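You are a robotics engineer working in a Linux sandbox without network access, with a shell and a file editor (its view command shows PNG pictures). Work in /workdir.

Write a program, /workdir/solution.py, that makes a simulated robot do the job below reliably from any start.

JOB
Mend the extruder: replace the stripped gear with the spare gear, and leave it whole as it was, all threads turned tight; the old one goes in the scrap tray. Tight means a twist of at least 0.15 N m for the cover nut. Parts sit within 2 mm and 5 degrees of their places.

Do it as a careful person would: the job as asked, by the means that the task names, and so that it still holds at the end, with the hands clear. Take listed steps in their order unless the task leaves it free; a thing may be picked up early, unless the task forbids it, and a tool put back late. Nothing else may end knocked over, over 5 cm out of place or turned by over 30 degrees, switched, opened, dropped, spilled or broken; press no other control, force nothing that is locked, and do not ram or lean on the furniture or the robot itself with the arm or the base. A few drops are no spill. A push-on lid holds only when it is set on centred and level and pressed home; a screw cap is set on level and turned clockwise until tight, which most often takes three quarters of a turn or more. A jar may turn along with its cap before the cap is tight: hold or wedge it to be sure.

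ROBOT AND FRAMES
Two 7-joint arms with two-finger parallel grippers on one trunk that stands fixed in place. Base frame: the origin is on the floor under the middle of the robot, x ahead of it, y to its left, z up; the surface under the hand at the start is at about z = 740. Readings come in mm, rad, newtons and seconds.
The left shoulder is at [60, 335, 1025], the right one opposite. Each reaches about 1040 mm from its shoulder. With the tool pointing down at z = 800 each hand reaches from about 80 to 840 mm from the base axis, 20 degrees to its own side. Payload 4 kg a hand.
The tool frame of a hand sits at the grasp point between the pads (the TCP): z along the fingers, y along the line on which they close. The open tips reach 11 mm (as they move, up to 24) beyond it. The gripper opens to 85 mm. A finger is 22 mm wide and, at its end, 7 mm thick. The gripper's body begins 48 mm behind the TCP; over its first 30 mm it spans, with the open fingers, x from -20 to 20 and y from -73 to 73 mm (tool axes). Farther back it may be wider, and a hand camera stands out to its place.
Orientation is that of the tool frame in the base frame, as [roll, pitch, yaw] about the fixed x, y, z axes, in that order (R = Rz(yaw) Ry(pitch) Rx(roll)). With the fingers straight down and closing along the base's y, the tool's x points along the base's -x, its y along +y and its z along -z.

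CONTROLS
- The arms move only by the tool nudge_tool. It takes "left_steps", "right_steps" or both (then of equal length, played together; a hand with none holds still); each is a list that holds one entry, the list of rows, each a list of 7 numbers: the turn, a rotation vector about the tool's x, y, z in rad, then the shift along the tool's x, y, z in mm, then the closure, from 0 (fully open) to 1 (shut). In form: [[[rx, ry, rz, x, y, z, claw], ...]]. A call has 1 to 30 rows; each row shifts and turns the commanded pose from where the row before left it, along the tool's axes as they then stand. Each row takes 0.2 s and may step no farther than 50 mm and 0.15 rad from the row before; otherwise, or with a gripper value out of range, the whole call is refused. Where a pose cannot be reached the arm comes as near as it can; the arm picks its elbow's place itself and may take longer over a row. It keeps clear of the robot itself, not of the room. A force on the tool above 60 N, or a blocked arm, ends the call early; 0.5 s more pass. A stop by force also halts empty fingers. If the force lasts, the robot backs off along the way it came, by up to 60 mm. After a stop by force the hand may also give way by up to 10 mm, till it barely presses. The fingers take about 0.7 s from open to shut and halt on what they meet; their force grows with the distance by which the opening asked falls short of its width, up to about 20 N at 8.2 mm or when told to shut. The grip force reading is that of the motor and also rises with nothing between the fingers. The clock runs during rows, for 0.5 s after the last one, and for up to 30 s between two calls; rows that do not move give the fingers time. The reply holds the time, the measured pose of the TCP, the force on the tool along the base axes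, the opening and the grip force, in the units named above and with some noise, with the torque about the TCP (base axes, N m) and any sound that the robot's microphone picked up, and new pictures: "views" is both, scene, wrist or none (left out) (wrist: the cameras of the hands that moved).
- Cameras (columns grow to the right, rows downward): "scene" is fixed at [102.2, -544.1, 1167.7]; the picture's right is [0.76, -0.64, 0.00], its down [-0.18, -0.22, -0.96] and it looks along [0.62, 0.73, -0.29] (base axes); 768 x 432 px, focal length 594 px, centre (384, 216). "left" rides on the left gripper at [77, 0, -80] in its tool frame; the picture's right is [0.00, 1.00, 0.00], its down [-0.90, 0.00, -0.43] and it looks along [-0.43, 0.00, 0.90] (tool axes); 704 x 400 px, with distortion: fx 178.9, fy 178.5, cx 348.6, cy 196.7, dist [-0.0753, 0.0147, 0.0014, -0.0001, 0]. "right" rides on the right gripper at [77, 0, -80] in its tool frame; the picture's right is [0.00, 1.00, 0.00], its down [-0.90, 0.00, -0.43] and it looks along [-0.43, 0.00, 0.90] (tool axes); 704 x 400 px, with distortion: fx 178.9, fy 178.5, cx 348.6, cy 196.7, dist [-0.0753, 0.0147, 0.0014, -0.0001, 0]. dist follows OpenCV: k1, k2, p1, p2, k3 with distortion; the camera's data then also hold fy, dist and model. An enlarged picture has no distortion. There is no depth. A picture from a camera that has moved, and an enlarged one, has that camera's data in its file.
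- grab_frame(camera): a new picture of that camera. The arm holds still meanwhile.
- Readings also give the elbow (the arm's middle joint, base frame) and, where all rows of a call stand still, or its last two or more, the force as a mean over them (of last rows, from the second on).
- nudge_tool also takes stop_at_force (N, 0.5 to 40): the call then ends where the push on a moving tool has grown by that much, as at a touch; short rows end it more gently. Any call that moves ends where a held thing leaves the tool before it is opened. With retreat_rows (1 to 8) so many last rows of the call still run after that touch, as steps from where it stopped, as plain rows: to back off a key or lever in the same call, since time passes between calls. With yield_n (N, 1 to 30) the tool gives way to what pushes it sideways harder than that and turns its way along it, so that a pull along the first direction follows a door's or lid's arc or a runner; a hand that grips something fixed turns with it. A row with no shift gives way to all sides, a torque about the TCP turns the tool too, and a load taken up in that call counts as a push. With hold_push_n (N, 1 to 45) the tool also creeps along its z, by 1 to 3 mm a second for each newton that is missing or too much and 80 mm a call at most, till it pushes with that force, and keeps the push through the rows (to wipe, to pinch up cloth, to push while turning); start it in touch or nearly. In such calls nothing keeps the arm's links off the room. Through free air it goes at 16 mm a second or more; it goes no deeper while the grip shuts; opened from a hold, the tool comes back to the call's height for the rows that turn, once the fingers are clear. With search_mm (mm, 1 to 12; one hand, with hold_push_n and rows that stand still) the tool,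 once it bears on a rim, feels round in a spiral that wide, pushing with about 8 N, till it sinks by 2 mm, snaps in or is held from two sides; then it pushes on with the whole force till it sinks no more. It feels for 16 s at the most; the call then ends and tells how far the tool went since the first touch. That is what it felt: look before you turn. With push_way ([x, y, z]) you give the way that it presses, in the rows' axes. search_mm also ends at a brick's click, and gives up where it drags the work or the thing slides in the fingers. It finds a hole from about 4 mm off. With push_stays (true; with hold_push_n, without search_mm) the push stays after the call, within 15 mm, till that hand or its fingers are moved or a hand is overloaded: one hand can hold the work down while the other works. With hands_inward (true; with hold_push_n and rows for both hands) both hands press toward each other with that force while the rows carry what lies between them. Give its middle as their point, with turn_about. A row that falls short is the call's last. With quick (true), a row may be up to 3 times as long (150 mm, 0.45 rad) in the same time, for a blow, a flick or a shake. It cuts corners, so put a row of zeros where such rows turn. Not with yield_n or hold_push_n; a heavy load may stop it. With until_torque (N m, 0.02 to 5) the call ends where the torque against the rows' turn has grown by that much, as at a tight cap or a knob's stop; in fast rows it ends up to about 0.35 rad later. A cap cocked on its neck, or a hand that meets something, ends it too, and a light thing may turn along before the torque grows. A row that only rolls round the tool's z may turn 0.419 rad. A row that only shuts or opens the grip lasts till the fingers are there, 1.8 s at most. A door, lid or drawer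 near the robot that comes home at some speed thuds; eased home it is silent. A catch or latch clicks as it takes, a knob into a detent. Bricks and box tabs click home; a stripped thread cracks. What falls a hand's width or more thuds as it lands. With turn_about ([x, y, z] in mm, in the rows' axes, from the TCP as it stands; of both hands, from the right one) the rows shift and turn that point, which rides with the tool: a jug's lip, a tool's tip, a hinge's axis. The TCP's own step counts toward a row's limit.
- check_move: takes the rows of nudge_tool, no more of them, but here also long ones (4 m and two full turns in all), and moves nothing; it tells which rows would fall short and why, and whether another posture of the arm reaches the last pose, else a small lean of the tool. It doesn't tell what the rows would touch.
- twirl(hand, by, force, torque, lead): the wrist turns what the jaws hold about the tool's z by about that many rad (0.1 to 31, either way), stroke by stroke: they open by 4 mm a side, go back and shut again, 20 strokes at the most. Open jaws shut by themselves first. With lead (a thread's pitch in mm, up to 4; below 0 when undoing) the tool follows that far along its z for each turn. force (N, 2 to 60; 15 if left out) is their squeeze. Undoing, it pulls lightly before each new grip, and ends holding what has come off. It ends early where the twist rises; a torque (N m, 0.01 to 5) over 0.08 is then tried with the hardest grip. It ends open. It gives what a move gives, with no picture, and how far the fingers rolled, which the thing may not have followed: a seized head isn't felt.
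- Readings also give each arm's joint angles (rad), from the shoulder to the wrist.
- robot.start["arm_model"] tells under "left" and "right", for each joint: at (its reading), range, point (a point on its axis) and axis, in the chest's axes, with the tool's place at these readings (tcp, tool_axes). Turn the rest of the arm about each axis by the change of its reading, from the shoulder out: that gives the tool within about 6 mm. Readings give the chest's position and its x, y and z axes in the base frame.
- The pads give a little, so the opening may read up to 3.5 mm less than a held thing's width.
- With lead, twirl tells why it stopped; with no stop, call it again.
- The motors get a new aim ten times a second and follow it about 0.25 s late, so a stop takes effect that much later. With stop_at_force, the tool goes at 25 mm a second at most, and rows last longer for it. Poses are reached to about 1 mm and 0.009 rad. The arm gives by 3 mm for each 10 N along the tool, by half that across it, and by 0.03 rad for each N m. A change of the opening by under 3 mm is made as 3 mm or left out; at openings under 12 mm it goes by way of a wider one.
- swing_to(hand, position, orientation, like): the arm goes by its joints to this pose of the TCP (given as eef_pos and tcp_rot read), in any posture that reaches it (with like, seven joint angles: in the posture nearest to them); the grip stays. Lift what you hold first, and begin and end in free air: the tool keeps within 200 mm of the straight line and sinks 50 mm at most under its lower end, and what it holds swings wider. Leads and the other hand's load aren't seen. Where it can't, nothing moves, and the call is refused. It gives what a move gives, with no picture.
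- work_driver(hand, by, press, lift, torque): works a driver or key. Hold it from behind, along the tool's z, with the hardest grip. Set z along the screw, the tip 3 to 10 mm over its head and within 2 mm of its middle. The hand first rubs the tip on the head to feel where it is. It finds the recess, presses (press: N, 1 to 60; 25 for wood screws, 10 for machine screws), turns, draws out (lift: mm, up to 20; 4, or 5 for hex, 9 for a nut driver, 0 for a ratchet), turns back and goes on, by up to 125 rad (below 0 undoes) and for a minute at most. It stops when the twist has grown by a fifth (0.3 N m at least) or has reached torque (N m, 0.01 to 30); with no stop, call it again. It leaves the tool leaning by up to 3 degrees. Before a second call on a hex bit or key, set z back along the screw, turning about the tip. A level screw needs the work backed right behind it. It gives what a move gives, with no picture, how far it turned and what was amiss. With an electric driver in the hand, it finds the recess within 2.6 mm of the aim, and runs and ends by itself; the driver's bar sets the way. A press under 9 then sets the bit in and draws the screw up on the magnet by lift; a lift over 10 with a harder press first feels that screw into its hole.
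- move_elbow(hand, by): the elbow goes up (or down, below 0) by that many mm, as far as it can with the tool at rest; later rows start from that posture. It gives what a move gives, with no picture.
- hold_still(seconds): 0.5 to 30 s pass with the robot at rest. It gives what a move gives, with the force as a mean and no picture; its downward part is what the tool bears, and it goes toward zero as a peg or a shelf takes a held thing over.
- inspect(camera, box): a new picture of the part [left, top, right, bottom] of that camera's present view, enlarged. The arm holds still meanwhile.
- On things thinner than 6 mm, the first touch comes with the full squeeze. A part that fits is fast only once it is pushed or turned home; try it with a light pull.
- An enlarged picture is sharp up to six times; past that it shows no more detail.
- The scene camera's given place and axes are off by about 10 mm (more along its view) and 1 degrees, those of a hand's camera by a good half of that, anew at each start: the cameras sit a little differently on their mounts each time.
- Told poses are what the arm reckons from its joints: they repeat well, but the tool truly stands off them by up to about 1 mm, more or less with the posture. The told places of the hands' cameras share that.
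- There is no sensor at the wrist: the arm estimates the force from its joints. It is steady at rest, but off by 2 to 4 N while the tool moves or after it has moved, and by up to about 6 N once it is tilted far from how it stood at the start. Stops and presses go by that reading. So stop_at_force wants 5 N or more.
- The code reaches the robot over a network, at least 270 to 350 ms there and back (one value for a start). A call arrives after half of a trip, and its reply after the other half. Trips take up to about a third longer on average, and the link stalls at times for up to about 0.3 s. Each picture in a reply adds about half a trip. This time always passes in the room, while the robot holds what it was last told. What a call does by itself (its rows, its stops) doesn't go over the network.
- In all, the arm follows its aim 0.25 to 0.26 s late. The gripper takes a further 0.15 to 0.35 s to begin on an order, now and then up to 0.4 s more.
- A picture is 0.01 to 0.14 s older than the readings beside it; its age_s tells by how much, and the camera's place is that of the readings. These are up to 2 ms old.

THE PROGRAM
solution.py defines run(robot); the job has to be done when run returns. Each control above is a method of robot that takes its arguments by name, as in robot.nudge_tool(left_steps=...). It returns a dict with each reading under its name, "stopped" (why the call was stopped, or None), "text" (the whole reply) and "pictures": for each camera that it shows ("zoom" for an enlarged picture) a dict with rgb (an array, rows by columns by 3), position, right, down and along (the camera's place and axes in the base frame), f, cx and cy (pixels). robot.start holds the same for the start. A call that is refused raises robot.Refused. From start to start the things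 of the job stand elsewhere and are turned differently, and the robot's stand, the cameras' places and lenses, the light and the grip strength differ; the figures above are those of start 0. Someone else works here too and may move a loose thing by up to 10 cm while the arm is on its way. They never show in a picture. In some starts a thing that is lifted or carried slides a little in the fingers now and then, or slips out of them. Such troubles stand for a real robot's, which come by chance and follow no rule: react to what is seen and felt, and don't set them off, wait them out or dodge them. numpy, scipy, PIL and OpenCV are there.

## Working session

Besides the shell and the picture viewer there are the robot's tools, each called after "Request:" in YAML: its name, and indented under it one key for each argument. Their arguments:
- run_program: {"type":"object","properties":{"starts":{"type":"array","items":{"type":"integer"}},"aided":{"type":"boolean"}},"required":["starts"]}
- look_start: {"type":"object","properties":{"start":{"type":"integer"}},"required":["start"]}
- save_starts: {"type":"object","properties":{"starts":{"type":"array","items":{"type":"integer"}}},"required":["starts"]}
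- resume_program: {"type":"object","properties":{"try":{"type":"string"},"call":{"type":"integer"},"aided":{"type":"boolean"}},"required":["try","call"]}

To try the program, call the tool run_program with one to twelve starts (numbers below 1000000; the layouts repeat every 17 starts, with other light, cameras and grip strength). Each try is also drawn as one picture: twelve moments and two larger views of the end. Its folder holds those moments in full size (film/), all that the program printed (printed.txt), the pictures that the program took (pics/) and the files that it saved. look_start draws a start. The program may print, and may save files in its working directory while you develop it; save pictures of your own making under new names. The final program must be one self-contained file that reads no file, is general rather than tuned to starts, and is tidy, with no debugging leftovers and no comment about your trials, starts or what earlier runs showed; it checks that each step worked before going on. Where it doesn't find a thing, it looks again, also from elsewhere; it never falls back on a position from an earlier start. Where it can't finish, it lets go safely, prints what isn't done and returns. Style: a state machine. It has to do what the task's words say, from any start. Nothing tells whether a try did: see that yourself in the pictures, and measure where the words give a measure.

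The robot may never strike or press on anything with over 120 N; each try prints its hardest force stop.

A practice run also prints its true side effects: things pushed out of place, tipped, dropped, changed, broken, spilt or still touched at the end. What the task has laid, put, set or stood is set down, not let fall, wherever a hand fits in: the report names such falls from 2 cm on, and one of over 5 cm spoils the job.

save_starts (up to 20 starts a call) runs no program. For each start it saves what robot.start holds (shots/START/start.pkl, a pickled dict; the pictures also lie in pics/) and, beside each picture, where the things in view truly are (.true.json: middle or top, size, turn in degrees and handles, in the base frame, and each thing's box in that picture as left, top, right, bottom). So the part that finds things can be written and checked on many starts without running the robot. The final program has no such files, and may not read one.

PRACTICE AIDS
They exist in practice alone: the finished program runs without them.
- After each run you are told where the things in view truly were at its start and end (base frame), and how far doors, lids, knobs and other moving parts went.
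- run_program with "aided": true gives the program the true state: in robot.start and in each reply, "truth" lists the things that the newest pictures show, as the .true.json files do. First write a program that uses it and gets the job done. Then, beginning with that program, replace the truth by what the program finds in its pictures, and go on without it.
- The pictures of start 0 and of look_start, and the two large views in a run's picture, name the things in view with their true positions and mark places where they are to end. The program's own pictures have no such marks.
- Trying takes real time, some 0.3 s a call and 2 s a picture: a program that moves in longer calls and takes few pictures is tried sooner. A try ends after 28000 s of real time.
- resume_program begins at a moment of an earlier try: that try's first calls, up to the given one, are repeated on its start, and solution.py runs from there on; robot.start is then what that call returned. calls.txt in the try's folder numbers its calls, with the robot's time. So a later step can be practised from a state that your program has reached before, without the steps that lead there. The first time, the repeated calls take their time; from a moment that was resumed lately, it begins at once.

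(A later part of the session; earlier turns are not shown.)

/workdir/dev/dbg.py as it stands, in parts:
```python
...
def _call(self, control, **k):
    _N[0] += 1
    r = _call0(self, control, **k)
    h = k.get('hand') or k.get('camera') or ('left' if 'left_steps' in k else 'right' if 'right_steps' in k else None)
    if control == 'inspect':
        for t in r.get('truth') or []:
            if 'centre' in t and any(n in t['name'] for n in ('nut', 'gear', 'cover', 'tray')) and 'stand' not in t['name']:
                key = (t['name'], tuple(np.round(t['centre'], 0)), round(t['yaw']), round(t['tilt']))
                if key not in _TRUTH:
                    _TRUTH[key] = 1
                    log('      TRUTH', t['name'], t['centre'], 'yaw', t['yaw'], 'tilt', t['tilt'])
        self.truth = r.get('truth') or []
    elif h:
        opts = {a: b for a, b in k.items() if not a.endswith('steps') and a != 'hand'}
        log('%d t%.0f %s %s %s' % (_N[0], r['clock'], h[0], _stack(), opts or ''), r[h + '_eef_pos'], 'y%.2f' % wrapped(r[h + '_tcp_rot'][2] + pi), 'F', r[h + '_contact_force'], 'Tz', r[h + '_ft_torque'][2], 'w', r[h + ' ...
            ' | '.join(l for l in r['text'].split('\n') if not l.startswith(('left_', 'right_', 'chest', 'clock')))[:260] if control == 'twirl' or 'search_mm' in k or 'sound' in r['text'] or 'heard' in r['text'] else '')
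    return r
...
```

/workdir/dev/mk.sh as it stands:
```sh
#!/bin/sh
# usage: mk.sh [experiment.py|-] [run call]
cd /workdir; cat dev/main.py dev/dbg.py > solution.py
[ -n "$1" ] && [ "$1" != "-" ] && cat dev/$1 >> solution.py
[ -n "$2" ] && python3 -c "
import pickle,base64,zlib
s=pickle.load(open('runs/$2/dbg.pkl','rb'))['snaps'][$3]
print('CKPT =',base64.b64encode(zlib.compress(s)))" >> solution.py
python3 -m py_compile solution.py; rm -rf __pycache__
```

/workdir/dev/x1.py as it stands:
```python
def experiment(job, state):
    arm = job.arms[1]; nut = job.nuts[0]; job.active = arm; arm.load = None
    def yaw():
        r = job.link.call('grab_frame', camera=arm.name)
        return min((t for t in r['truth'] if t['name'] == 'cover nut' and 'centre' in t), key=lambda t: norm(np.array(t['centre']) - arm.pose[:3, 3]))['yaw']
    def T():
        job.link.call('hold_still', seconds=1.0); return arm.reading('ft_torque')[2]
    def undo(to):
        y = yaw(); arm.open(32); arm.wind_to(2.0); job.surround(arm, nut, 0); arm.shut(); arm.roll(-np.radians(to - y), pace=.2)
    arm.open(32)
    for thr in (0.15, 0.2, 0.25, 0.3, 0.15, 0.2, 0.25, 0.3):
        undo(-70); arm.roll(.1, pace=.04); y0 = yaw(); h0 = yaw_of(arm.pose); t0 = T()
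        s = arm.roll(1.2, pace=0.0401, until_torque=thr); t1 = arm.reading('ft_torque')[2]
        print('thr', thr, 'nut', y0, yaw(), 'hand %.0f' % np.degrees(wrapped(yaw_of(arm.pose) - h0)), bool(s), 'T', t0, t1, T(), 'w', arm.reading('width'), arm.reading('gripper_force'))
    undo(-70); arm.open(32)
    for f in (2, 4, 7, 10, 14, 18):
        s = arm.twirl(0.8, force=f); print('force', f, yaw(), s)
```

Request:
resume_program:
  try: "017_start3"
  call: 267
  aided: true

```text
start 3: the program ran to its end; ended at 946 s after 2 calls; force stops 0; side effects: none; picture: runs/018_start3/film.png
truly, at the start (base frame, mm): spare gear middle [665.0, 32.0, 759.0], turned -109.0 degrees; extruder cover middle [681.0, -76.0, 825.0], turned -90.0 degrees; cover nut middle [681.0, -31.0, 837.0], turned -90.0 degrees; cover nut middle [681.0, -121.0, 837.0], turned -90.0 degrees; stripped gear middle [681.0, -86.0, 808.0], turned -84.0 degrees; scrap tray top [681.0, 139.0, 744.0], turned 90.0 degrees; scrap tray middle [681.0, 139.0, 749.0], turned -90.0 degrees; yellow fuse middle [655.0, -374.0, 756.0], turned -90.0 degrees
truly, at the end (base frame, mm): spare gear middle [681.0, -86.0, 808.0], turned -180.0 degrees; extruder cover middle [681.0, -76.0, 825.0], turned -90.0 degrees; cover nut middle [568.0, -11.0, 747.0], turned -89.0 degrees; cover nut middle [681.0, -121.0, 837.0], turned -105.0 degrees; stripped gear middle [680.0, 139.0, 763.0], turned -156.0 degrees; scrap tray top [681.0, 139.0, 744.0], turned 90.0 degrees; extruder leaflet middle [906.0, -101.0, 873.0], turned -109.0 degrees; blue motor driver middle [707.0, -374.0, 759.0], turned -90.0 degrees; yellow fuse middle [655.0, -374.0, 756.0], turned -90.0 degrees; scrap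 tray middle [681.0, 139.0, 749.0], turned -90.0 degrees; gold motor driver middle [707.0, -419.0, 759.0], turned -90.0 degrees; red fuse middle [655.0, -419.0, 756.0], turned -90.0 degrees; blue motor driver middle [707.0, -464.0, 759.0], turned -90.0 degrees; wireless module middle [655.0, -464.0, 754.0], turned -90.0 degrees; blue motor driver middle [707.0, -509.0, 759.0], turned -90.0 degrees
); y0 = yaw(); h0 = yaw_of(arm.pose); t0 = T()
    ~~~~^^^^^
  File "solution.py", line 1318, in undo
    y = yaw(); arm.open(32); arm.wind_to(2.0); job.surround(arm, nut, 0); arm.shut(); arm.roll(-np.radians(to - y), pace=.2)
  File "solution.py", line 1313, in yaw
    r = job.link.call('grab_frame', camera=arm.name)
  File "solution.py", line 1232, in _call
    log('%d t%.0f %s %s %s' % (_N[0], r['clock'], h[0], _stack(), opts or ''), r[h + '_eef_pos'], 'y%.2f' % wrapped(r[h + '_tcp_rot'][2] + pi), 'F', r[h + '_contact_force'], 'Tz', r[h + '_ft_torque'][2], 'w', r[h + '_width'], r[h + '_gripper_force'], r['stopped'] or '',
                                      ~^^^^^^^^^
KeyError: 'clock'

clock 944.9 calls 257 pics 0 cpu 0
```

```bash
cd /workdir/dev && sed -i "s/    if control == 'inspect':/    if control in ('inspect', 'grab_frame'):/" dbg.py && ./mk.sh x1.py 017_start3 255
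```

```text
(no output)
```

Request:
resume_program:
  try: "017_start3"
  call: 267
  aided: true

```text
start 3: the program ran to its end; ended at 1243 s after 125 calls; force stops 0; side effects: none; picture: runs/019_start3/film.png
truly, at the start (base frame, mm): spare gear middle [665.0, 32.0, 759.0], turned -109.0 degrees; extruder cover middle [681.0, -76.0, 825.0], turned -90.0 degrees; cover nut middle [681.0, -31.0, 837.0], turned -90.0 degrees; cover nut middle [681.0, -121.0, 837.0], turned -90.0 degrees; stripped gear middle [681.0, -86.0, 808.0], turned -84.0 degrees; scrap tray top [681.0, 139.0, 744.0], turned 90.0 degrees; scrap tray middle [681.0, 139.0, 749.0], turned -90.0 degrees; yellow fuse middle [655.0, -374.0, 756.0], turned -90.0 degrees
truly, at the end (base frame, mm): spare gear middle [681.0, -86.0, 808.0], turned -180.0 degrees; extruder cover middle [682.0, -76.0, 825.0], turned -90.0 degrees; cover nut middle [568.0, -11.0, 747.0], turned -89.0 degrees; cover nut middle [681.0, -121.0, 837.0], turned -124.0 degrees; stripped gear middle [680.0, 139.0, 763.0], turned -156.0 degrees; scrap tray top [681.0, 139.0, 744.0], turned 90.0 degrees; extruder leaflet middle [906.0, -101.0, 873.0], turned -109.0 degrees; blue motor driver middle [707.0, -374.0, 759.0], turned -90.0 degrees; yellow fuse middle [655.0, -374.0, 756.0], turned -90.0 degrees; scrap tray middle [681.0, 139.0, 749.0], turned -90.0 degrees; gold motor driver middle [707.0, -419.0, 759.0], turned -90.0 degrees; red fuse middle [655.0, -419.0, 756.0], turned -90.0 degrees; blue motor driver middle [707.0, -464.0, 759.0], turned -90.0 degrees; wireless module middle [655.0, -464.0, 754.0], turned -90.0 degrees; blue motor driver middle [707.0, -509.0, 759.0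], turned -90.0 degrees
thr 0.15 nut -76.0 -100.0 hand -26 True T 0.17 0.11 0.25 w 21.6 41.5
thr 0.2 nut -75.0 -95.0 hand -20 True T 0.05 0.16 0.28 w 21.6 41.3
thr 0.25 nut -75.0 -107.0 hand -32 True T 0.09 0.06 0.17 w 22.1 41.3
thr 0.3 nut -75.0 -84.0 hand -10 True T 0.0 0.19 0.22 w 21.6 42.1
thr 0.15 nut -76.0 -98.0 hand -22 True T 0.2 -0.07 0.07 w 21.6 41.8
thr 0.2 nut -75.0 -88.0 hand -13 True T -0.07 0.0 0.04 w 22.1 41.8
thr 0.25 nut -76.0 -116.0 hand -47 True T 0.24 0.09 0.29 w 21.6 42.1
thr 0.3 nut -88.0 -96.0 hand -8 True T 0.04 0.1 0.23 w 21.6 42.2
force 2 -115.0 None
force 4 -122.0 None
force 7 -123.0 None
force 10 -123.0 it turns too hard, or the strokes slip, at about 0.43 N m
force 14 -124.0 it turns too hard, or the strokes slip, at about 0.38 N m
force 18 -124.0 it turns too hard, or the strokes slip, at about 0.43 N m
clock 1242.7 calls 380 pics 0 cpu 1
```

```bash
cd /workdir/dev && grep -h "grasp>shut" ../runs/017_start*/log.txt | awk '{print $NF}' | tr '\n' ' '; python3 ov.py 017_start3 236 322 267 017_start7 256 x.7 017_start4 183 192
```

```text
20.3 19.8 19.6 20.2 19.8 19.9 41.6 42.0 42.0 42.4 41.8 41.5 42.0 41.2 38.1 37.7 37.7 21.5 21.8 21.6 21.5 21.7 21.5 20.6 20.8 20.3 
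```

View /workdir/dev/m.png

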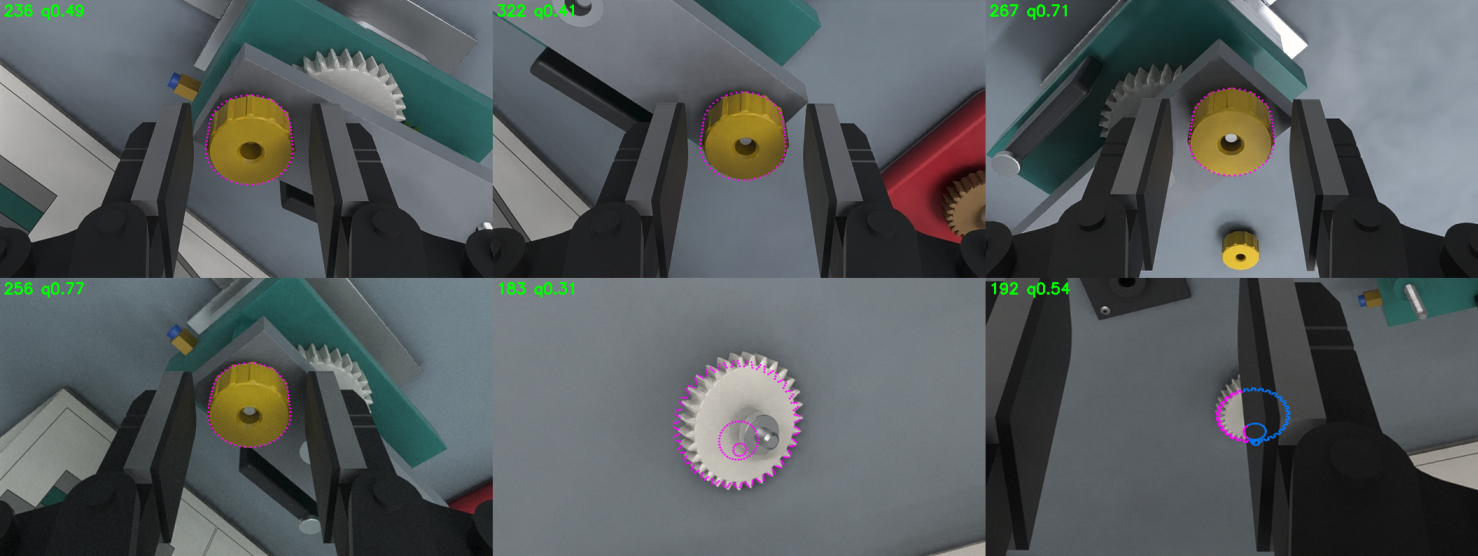

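```bash
cd /workdir; ls; ls dev; wc -l dev/main.py; sed -n 1,420p dev/main.py
```

```text
dev
pics
runs
shots
solution.py
start0
a.py
b.py
base.py
c.py
collect1.py
d.py
dbg.py
ds.py
e.py
ed.py
eng.py
fing.py
lg.sh
m.png
m2.png
m3.png
m_left0.png
m_left1.png
m_left2.png
m_right0.png
m_right1.png
m_right2.png
m_scene0.png
m_scene1.png
m_scene2.png
main.py
mk.sh
mont.py
mounts.pkl
mounts2.pkl
mounts3.pkl
ov.py
patch1.py
patch2.py
t1.py
t2.py
t3.py
t4.py
x1.py
1198 dev/main.py
"""Mend the extruder: swap the stripped gear for the spare and close it up again.

Lengths are in mm and angles in rad; a pose is a 4 x 4 matrix.  Parts are found by
their colour in wide views and then measured by fitting their outlines to enlarged
pictures of the hand cameras, which are first calibrated on the hands' own fingers.
"""
from collections import Counter
from functools import lru_cache
from itertools import combinations

import cv2
import numpy as np
from numpy import pi
from numpy.linalg import inv, norm
from scipy.spatial.transform import Rotation

X, Y, Z = np.eye(3)

TABLE_Z = 740.0       # first guess; the extruder's measured height replaces it
HEADROOM = 120        # what is this high over the table clears the extruder
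REACH = 724           # from the shoulder to the wrist
WRIST = 309           # from the wrist to the tool's centre
PAD_DEPTH = 18        # from the tool's centre to the part of the pads that grips
PITCH = 0.8           # of the studs' thread
THREAD = 4.8          # how far a nut runs down until it sits
TIGHT = 0.15          # N m
TRIES = 4             # setbacks that one state may meet


class Setback(Exception):
    """A step did not work out; the state that it belongs to may be tried again."""


# ------------------------------------------------------------------ poses

def frame(position=(0, 0, 0), turn=(0, 0, 0)):
    """The pose at a position, turned by a rotation vector or matrix."""
    turn = np.asarray(turn, float)
    pose = np.eye(4)
    pose[:3, :3] = turn if turn.ndim == 2 else Rotation.from_rotvec(turn).as_matrix()
    pose[:3, 3] = position
    return pose


def apply(pose, points):
    return np.asarray(points, float) @ pose[:3, :3].T + pose[:3, 3]


def spin(angle):
    return frame(turn=Z * angle)


def raised(pose, height):
    return frame(Z * height) @ pose


def wrapped(angle):
    return (angle + pi) % (2 * pi) - pi


def yaw_of(pose):
    return np.arctan2(-pose[0, 1], pose[1, 1])


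def lean_of(pose):
    return np.arccos(min(1.0, abs(pose[2, 2])))


def gap(first, second):
    """The level distance between two poses."""
    return norm(first[:2, 3] - second[:2, 3])


def pointing_down(position, yaw=0.0, tilt=0.0):
    """A tool pose; at yaw 0 the camera is on the robot's side and a tilt below 0 lowers it."""
    return frame(position, Z * yaw) @ np.diag([-1.0, 1, -1, 1]) @ frame(turn=Y * tilt)


def spans(x=0, y=0, z=0, roll=0, pitch=0, yaw=0):
    """How far a pose may be off along and about its own axes, as one twist for each way."""
    twists = np.diag([x, y, z, roll, pitch, yaw]).astype(float)
    return twists[twists.any(axis=1)]


def turned(twists, pose):
    """Twists as they read in the frame in which their own has a pose."""
    return twists @ np.kron(np.eye(2), pose[:3, :3].T)


def twisted(pose, twists, points):
    """Where a body's points lie after each of many twists of its pose."""
    turns = pose[:3, :3] @ Rotation.from_rotvec(twists[:, 3:]).as_matrix()
    return points @ turns.transpose(0, 2, 1) + apply(pose, twists[:, :3])[:, None]


# ------------------------------------------------------------------ shapes
# An outline has one row for each edge point: its place, the edge's direction, and
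# 1 or -1 if the tint is stronger or weaker on its left, or 0 if either may be so.
# A box is a pair of opposite corners.

def edge(corners, sign, spacing=np.inf, closed=False):
    corners = np.asarray(corners, float)
    rows = []
    for start, end in zip(corners if closed else corners[:-1], np.roll(corners, -1, 0)):
        length = norm(end - start)
        count = max(1, int(length / spacing))
        rows += [[*(start + (end - start) * (i + 0.5) / count), *((end - start) / length), sign]
                 for i in range(count)]
    return np.array(rows)


def circle(radius, z, count, x=0.0):
    angles = np.arange(count) * 2 * pi / count
    return np.column_stack([x + radius * np.cos(angles), radius * np.sin(angles), np.full(count, z)])


def oblong(length, width, z):
    return np.array([[1, 1, 1], [-1, 1, 1], [-1, -1, 1], [1, -1, 1]]) * [length / 2, width / 2, z]


def fingertip(width):
    """How far the fingers reach beyond the tool's centre at an opening."""
    return np.sqrt(57.15 ** 2 - (width / 2 - 5.8) ** 2) - 33.55


def pad_outline(width):
    tip, y = fingertip(width), width / 2
    base = tip - 37.5
    lines = [((11, y + 1.6, base + 1), (11, y + 1.6, tip - 6), -1, 1.5),
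             ((11, y + 6.6, base + 1), (11, y + 6.6, tip - 15), 1, 1.5),
             ((11, y + 2.1, base), (11, y + 6.1, base), 1, 0.7),
             ((10.1, y + 0.5, tip - 2.05), (10.1, y + 6.1, tip - 2.05), 0, 0.7),
             ((5, y, tip), (-5, y, tip), -1, 1.5),
             ((-11, y, tip - 6), (-11, y, base + 8), -1, 1.5)]
    return np.vstack([edge(np.array([start, end]) * [1, side, 1], sign * side, spacing)
                      for start, end, sign, spacing in lines for side in (1, -1)])


def hand_boxes(width):
    """Pads, fingers, links and palm in the tool's frame."""
    tip, y = fingertip(width), width / 2
    half = np.array([[(-11, y + 0.5, tip - 38), (11, y + 6.6, tip)],
                     [(-7, y + 6.6, tip - 45), (7, y + 14, tip - 7)],
                     [(-21, y - 2, tip - 65), (21, y + 12, tip - 47)],
                     [(-14, y + 6, -78), (14, min(y + 38, 73), tip - 41)],
                     [(-21, 0, -78), (21, y + 12, -48)]])
    return np.sort(np.vstack([half, half * [1, -1, 1]]), axis=1)


@lru_cache(None)
def hand_cloud(width):
    """Points all over the hand, its wrist and its camera."""
    boxes = [*hand_boxes(width), [(-58, -45, -130), (45, 45, -78)], [(45, -24, -130), (108, 24, -70)]]
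    axes = [[np.linspace(low, high, 2 + int((high - low) / 9)) for low, high in zip(*box)] for box in boxes]
    return np.vstack([np.stack(np.meshgrid(*box), -1).reshape(-1, 3) for box in axes])


def screened(eye, points, pose, boxes):
    """Which points lie behind one of the boxes at a pose, as seen from the eye."""
    eye, points = apply(inv(pose), eye), apply(inv(pose), points)
    hits = (np.asarray(boxes, float)[:, :, None] - eye) / (points - eye + 1e-9)
    enter, leave = hits.min(1).max(-1), hits.max(1).min(-1)
    return ((enter < leave) & (enter > 0) & (enter < 1)).any(0)


# The extruder's frame lies on the table under the cover, with x along the row of
# studs and the gear's seat on its negative side.
STUDS = (-45, 45)
SEAT = -10
EXTRUDER_BOXES = np.array([
    [(-82, -14, 0), (82, 14, 6)],         # feet
    [(-57, -33, 0), (57, 33, 57)],        # body and plate
    [(-72, -28, 0), (-57, -12, 56)],      # filament coupling
    [(-12, -38, 0), (41, -27, 82)],       # idler lever
    [(11, -9, 0), (29, 9, 69)],           # pinion
    *([(x - r, -r, 0), (x + r, r, top)] for x in STUDS for r, top in ((7.5, 80), (2.5, 102)))], float)


class Part:
    """A thing of the job: how it looks, how it is held, and where it is."""
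    period = pi / 6      # a turn about its axis that changes nothing
    symmetry = 0.0       # a turn that leaves its footprint the same; 0 if that is round
    ways = (0.0,)        # turns of the grip about its axis that differ
    tilts = (0.0,)       # of the hand about the line on which it closes
    fit_yaw = 0.0        # how far a fit has to search in yaw
    sway = 0.15          # how far it may swing between the pads

    def __init__(self, name, home=None):
        self.name = name
        self.home = home      # in the extruder's frame
        self.pose = None      # in the base frame, as last seen
        self.seated = False
        self.held = None      # in the tool's frame

    def grip(self, way, tilt):
        """The pose of the part in the tool's frame when it is held well."""
        height = self.grip_z + 6 * abs(np.sin(tilt))
        return inv(pointing_down(Z * height, way, tilt) @ frame(-Z * PAD_DEPTH))

    def bottom(self, pose):
        """The height of its lowest point at a pose."""
        return pose[2, 3] + (self.boxes * pose[2, :3]).min(1).sum(1).min()

    @property
    def radius(self):
        return norm(self.footprint[:, :2], axis=1).max()


class Nut(Part):
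    """Its frame lies in the middle of the knurled head."""
    tint = (0.5, 0.5, -1.0)
    footprint = circle(11, 0, 24)
    boxes = np.array([[(-11, -11, -9.5), (11, 11, 4.6)]])
    stand = 9.5
    tilts = (0.0, -0.2, -0.35, 0.2, 0.35)
    width, opening, grip_z = 22, 38, -1.5
    sway = 0.02
    tight = False

    @staticmethod
    def outline(eye, x=0.0):
        rims = np.vstack([circle(11.17, z, 48, x) for z in (4.55, -4.55)])
        ahead = (X * x - eye) / norm(X * x - eye)
        across = np.cross(ahead, X if abs(ahead[0]) < 0.9 else Y)
        rays = (rims - eye) @ np.column_stack([across, np.cross(ahead, across), ahead])
        hull = cv2.convexHull(np.float32(1000 * rays[:, :2] / rays[:, 2:]), None, True, False)
        return edge(rims[hull.ravel()], 1, 1.3, closed=True)

    @staticmethod
    def likeness(red, green, blue, bare):
        return (np.minimum(0.9 * red, green) - blue) / (red + 0.1) * 2 - 0.2


class Gear(Part):
    footprint = circle(23, 0, 36)
    boxes = np.array([[(-24, -24, -10), (24, 24, -1)], [(-7, -7, -19), (7, 7, 19)]])
    stand = 19
    period, fit_yaw = pi / 15, pi / 28
    tilts = (0.0, -0.12, -0.24, -0.36, -0.5, 0.12, 0.24, 0.36, 0.5)
    width, opening, grip_z = 14, 28, 5.5

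    @staticmethod
    @lru_cache(None)
    def _outline():
        flanks = np.array([[(21.1, -1.6, -1.25), (23.65, -0.6, -1.25)], [(23.65, 0.6, -1.25), (21.1, 1.6, -1.25)]])
        teeth = [edge(apply(spin(k * pi / 15), flank), 1, 0.8) for k in range(30) for flank in flanks]
        return np.vstack([*teeth, edge(circle(6.9, 11.6, 40), 0, closed=True),
                          edge(circle(2.25, 20, 16), 0, closed=True)])

    def outline(self, eye):
        return self._outline()


class SpareGear(Gear):
    tint = (0.5, 0.4, 0.1)

    @staticmethod
    def likeness(red, green, blue, bare):
        return np.minimum(5 * (green - 0.98), 2 - abs(red / (blue + 0.01) - 1.17) / 0.06)


class OldGear(Gear):
    tint = (1.0, -0.2, -0.6)

    @staticmethod
    def likeness(red, green, blue, bare):
        shares = np.array([green, blue]) / (red + 0.01)
        return 1.5 - np.hypot((shares[0] - 0.68) / 0.12, (shares[1] - 0.42) / 0.2)


class Cover(Part):
    tint = (0.4, 0.4, 0.2)
    footprint = oblong(112, 32, 0)
    boxes = np.array([[(-56, -16, -5), (56, 16, 5)]])
    stand = 5
    period, symmetry, fit_yaw = 2 * pi, pi, 0.15
    ways = (0.0, pi)
    tilts = (0.0, -0.2, 0.2)
    width, opening, grip_z = 32, 41, 1.5

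    @staticmethod
    def outline(eye):
        top, bottom = oblong(112, 32, 5), oblong(112, 32, -5)
        rows = [edge(top, 0, 3, closed=True), edge(circle(6.5, 5, 48, SEAT), 1, closed=True),
                edge(circle(3.5, 5, 32, SEAT), -1, closed=True),
                *(edge(circle(3, 5, 28, x), -1, closed=True) for x in STUDS)]
        for start, end in zip(bottom, np.roll(bottom, -1, 0)):
            if np.cross(end - start, Z) @ (eye - start) > 0.15 * norm(end - start) * norm(eye - start):
                rows.append(edge([start, end], 0, 3))
        return np.vstack(rows)

    @staticmethod
    def likeness(red, green, blue, bare):
        return (1 - bare) * (abs(red - blue) < 0.35 * green) * (abs(green - 1.05) < 0.5)


class Tray(Part):
    """Its frame lies in the middle of the rim."""
    tint = (1.0, -0.5, -0.5)
    footprint = oblong(100, 100, 0)
    boxes = np.array([[(-50, -50, -18), (50, 50, 0)]])
    stand = 18
    symmetry, fit_yaw = pi / 2, 0.15
    floor = -14

    @staticmethod
    def outline(eye):
        rim, foot = oblong(100, 100, -1), oblong(98, 98, -16)
        sides = []
        for k in range(4):
            near = np.cross(rim[(k + 1) % 4] - rim[k], Z) @ (eye - rim[k]) > 0.07 * 100 * eye[2]
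            start, end = (foot if near else rim)[[k, (k + 1) % 4]]
            sides.append(edge([0.85 * start + 0.15 * end, 0.15 * start + 0.85 * end], 1, 2))
        return np.vstack(sides)

    @staticmethod
    def likeness(red, green, blue, bare):
        return (red - 1.8 * np.maximum(green, blue)) / (red + 0.1) * 4


class NutPair(Part):
    """Both nuts on their studs: the mark by which the extruder is found."""
    tint = Nut.tint
    footprint = oblong(112, 22, 0)
    fit_yaw = 0.15

    @staticmethod
    def outline(eye):
        return np.vstack([Nut.outline(eye, x) for x in STUDS])


# ------------------------------------------------------------------ pictures

def sample(image, pixels):
    pixels = pixels.astype(np.float32)
    return cv2.remap(image, pixels[..., 0], pixels[..., 1], cv2.INTER_LINEAR)


class View:
    """An enlarged picture of a hand camera, with the hand as it stood."""

    def __init__(self, picture, tool, mount, width):
        self.rgb = np.asarray(picture['rgb'], np.float32)
        self.focal = picture['f']
        self.centre = np.array([picture['cx'], picture['cy']])
        self.tool, self.camera, self.width = tool, tool @ mount, width
        self.screens = [(tool, hand_boxes(width))]
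        self._slopes = {}

    def pixels(self, points):
        local = apply(inv(self.camera), points)
        return local[..., :2] / np.maximum(local[..., 2:], 1) * self.focal + self.centre

    def shows(self, points):
        pixels = self.pixels(points)
        seen = ((pixels > 3) & (pixels < np.array(self.rgb.shape[1::-1]) - 4)).all(-1)
        for pose, boxes in self.screens:
            seen[seen] = ~screened(self.camera[:3, 3], points[seen], pose, boxes)
        return seen

    def contrast(self, tint, blur, pixels, normals, signs):
        """The step of a tint across edges, in units of what grain and shading may cause."""
        if (tint, blur) not in self._slopes:
            image = cv2.GaussianBlur(self.rgb @ np.float32(tint), (0, 0), blur)
            slopes = np.dstack([cv2.Sobel(image, -1, 1, 0), cv2.Sobel(image, -1, 0, 1)]) * (blur + 0.6) / 3.2
            noise = 2 * np.median(norm(slopes, axis=2)) + 0.04 * np.median(self.rgb)
            self._slopes[tint, blur] = slopes / noise
        steps = (sample(self._slopes[tint, blur], pixels) * normals).sum(-1)
        return np.where(signs == 0, abs(steps), steps * signs)

    def bare_table(self, points):
        """Which of these points on the table lie in its largest stretch without an edge."""
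        image = np.log(cv2.GaussianBlur(self.rgb, (0, 0), 1.3) + 10)
        slopes = np.hypot(cv2.Sobel(image, -1, 1, 0), cv2.Sobel(image, -1, 0, 1)).mean(-1) / 8
        calm = np.uint8(slopes < max(0.008, 3.5 * np.percentile(slopes, 35)))
        labels = cv2.connectedComponents(cv2.erode(calm, np.ones((3, 3))), connectivity=4)[1]
        pixels = self.pixels(points).astype(np.float32)
        labels = cv2.remap(np.float32(labels), pixels[..., 0], pixels[..., 1], cv2.INTER_NEAREST).astype(int)
        labels *= self.shows(points)
        return labels == 1 + np.bincount(labels.ravel(), minlength=2)[1:].argmax()


class Fit:
    """Fits an outline to pictures: a random search within the leeway, then least squares."""

    def __init__(self, views, outline, tint, guess, leeway, search=True):
        self.views, self.outline, self.tint, self.guess, self.leeway = views, outline, tint, guess, leeway
        self.amounts = np.zeros(len(leeway))
        self.quality = 0.0
        if search:
            self._search()
        for reach in (4, 3, 2.5, 2, 2, 2):
            self._refine(reach)

    @property
    def pose(self):
        twist = self.amounts @ self.leeway
        return self.guess @ frame(twist[:3], twist[3:])

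    def _edges(self):
        """For each view the edge points that it shows, with their pixels, rates and normals."""
        pose = self.pose
        nudged = np.vstack([self.amounts, self.amounts + 0.01 * np.eye(len(self.amounts))])
        for view in self.views:
            whole = self.outline(apply(inv(pose), view.camera[:3, 3]), view)
            rows = whole[view.shows(apply(pose, whole[:, :3]))]
            if len(rows) > 0.25 * len(whole):
                pixels = view.pixels(twisted(self.guess, nudged @ self.leeway, rows[:, :3]))
                along = view.pixels(apply(pose, rows[:, :3] + 0.1 * rows[:, 3:6])) - pixels[0]
                normals = along[:, ::-1] * [1, -1] / (norm(along, axis=1, keepdims=True) + 1e-9)
                yield view, rows, pixels[0], 100 * (pixels[1:] - pixels[0]), normals

    def _search(self):
        random = np.random.default_rng(0)
        tries = random.uniform(-1, 1, (4000, len(self.amounts)))
        for blur in (4, 2.5, 1.5):
            scores, pace = np.zeros(len(tries)), np.full(len(self.amounts), 1e-6)
            for view, rows, _, rates, normals in self._edges():
                some = slice(None, None, 1 + len(rows) // 250)
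                pixels = view.pixels(twisted(self.guess, tries @ self.leeway, rows[some, :3]))
```

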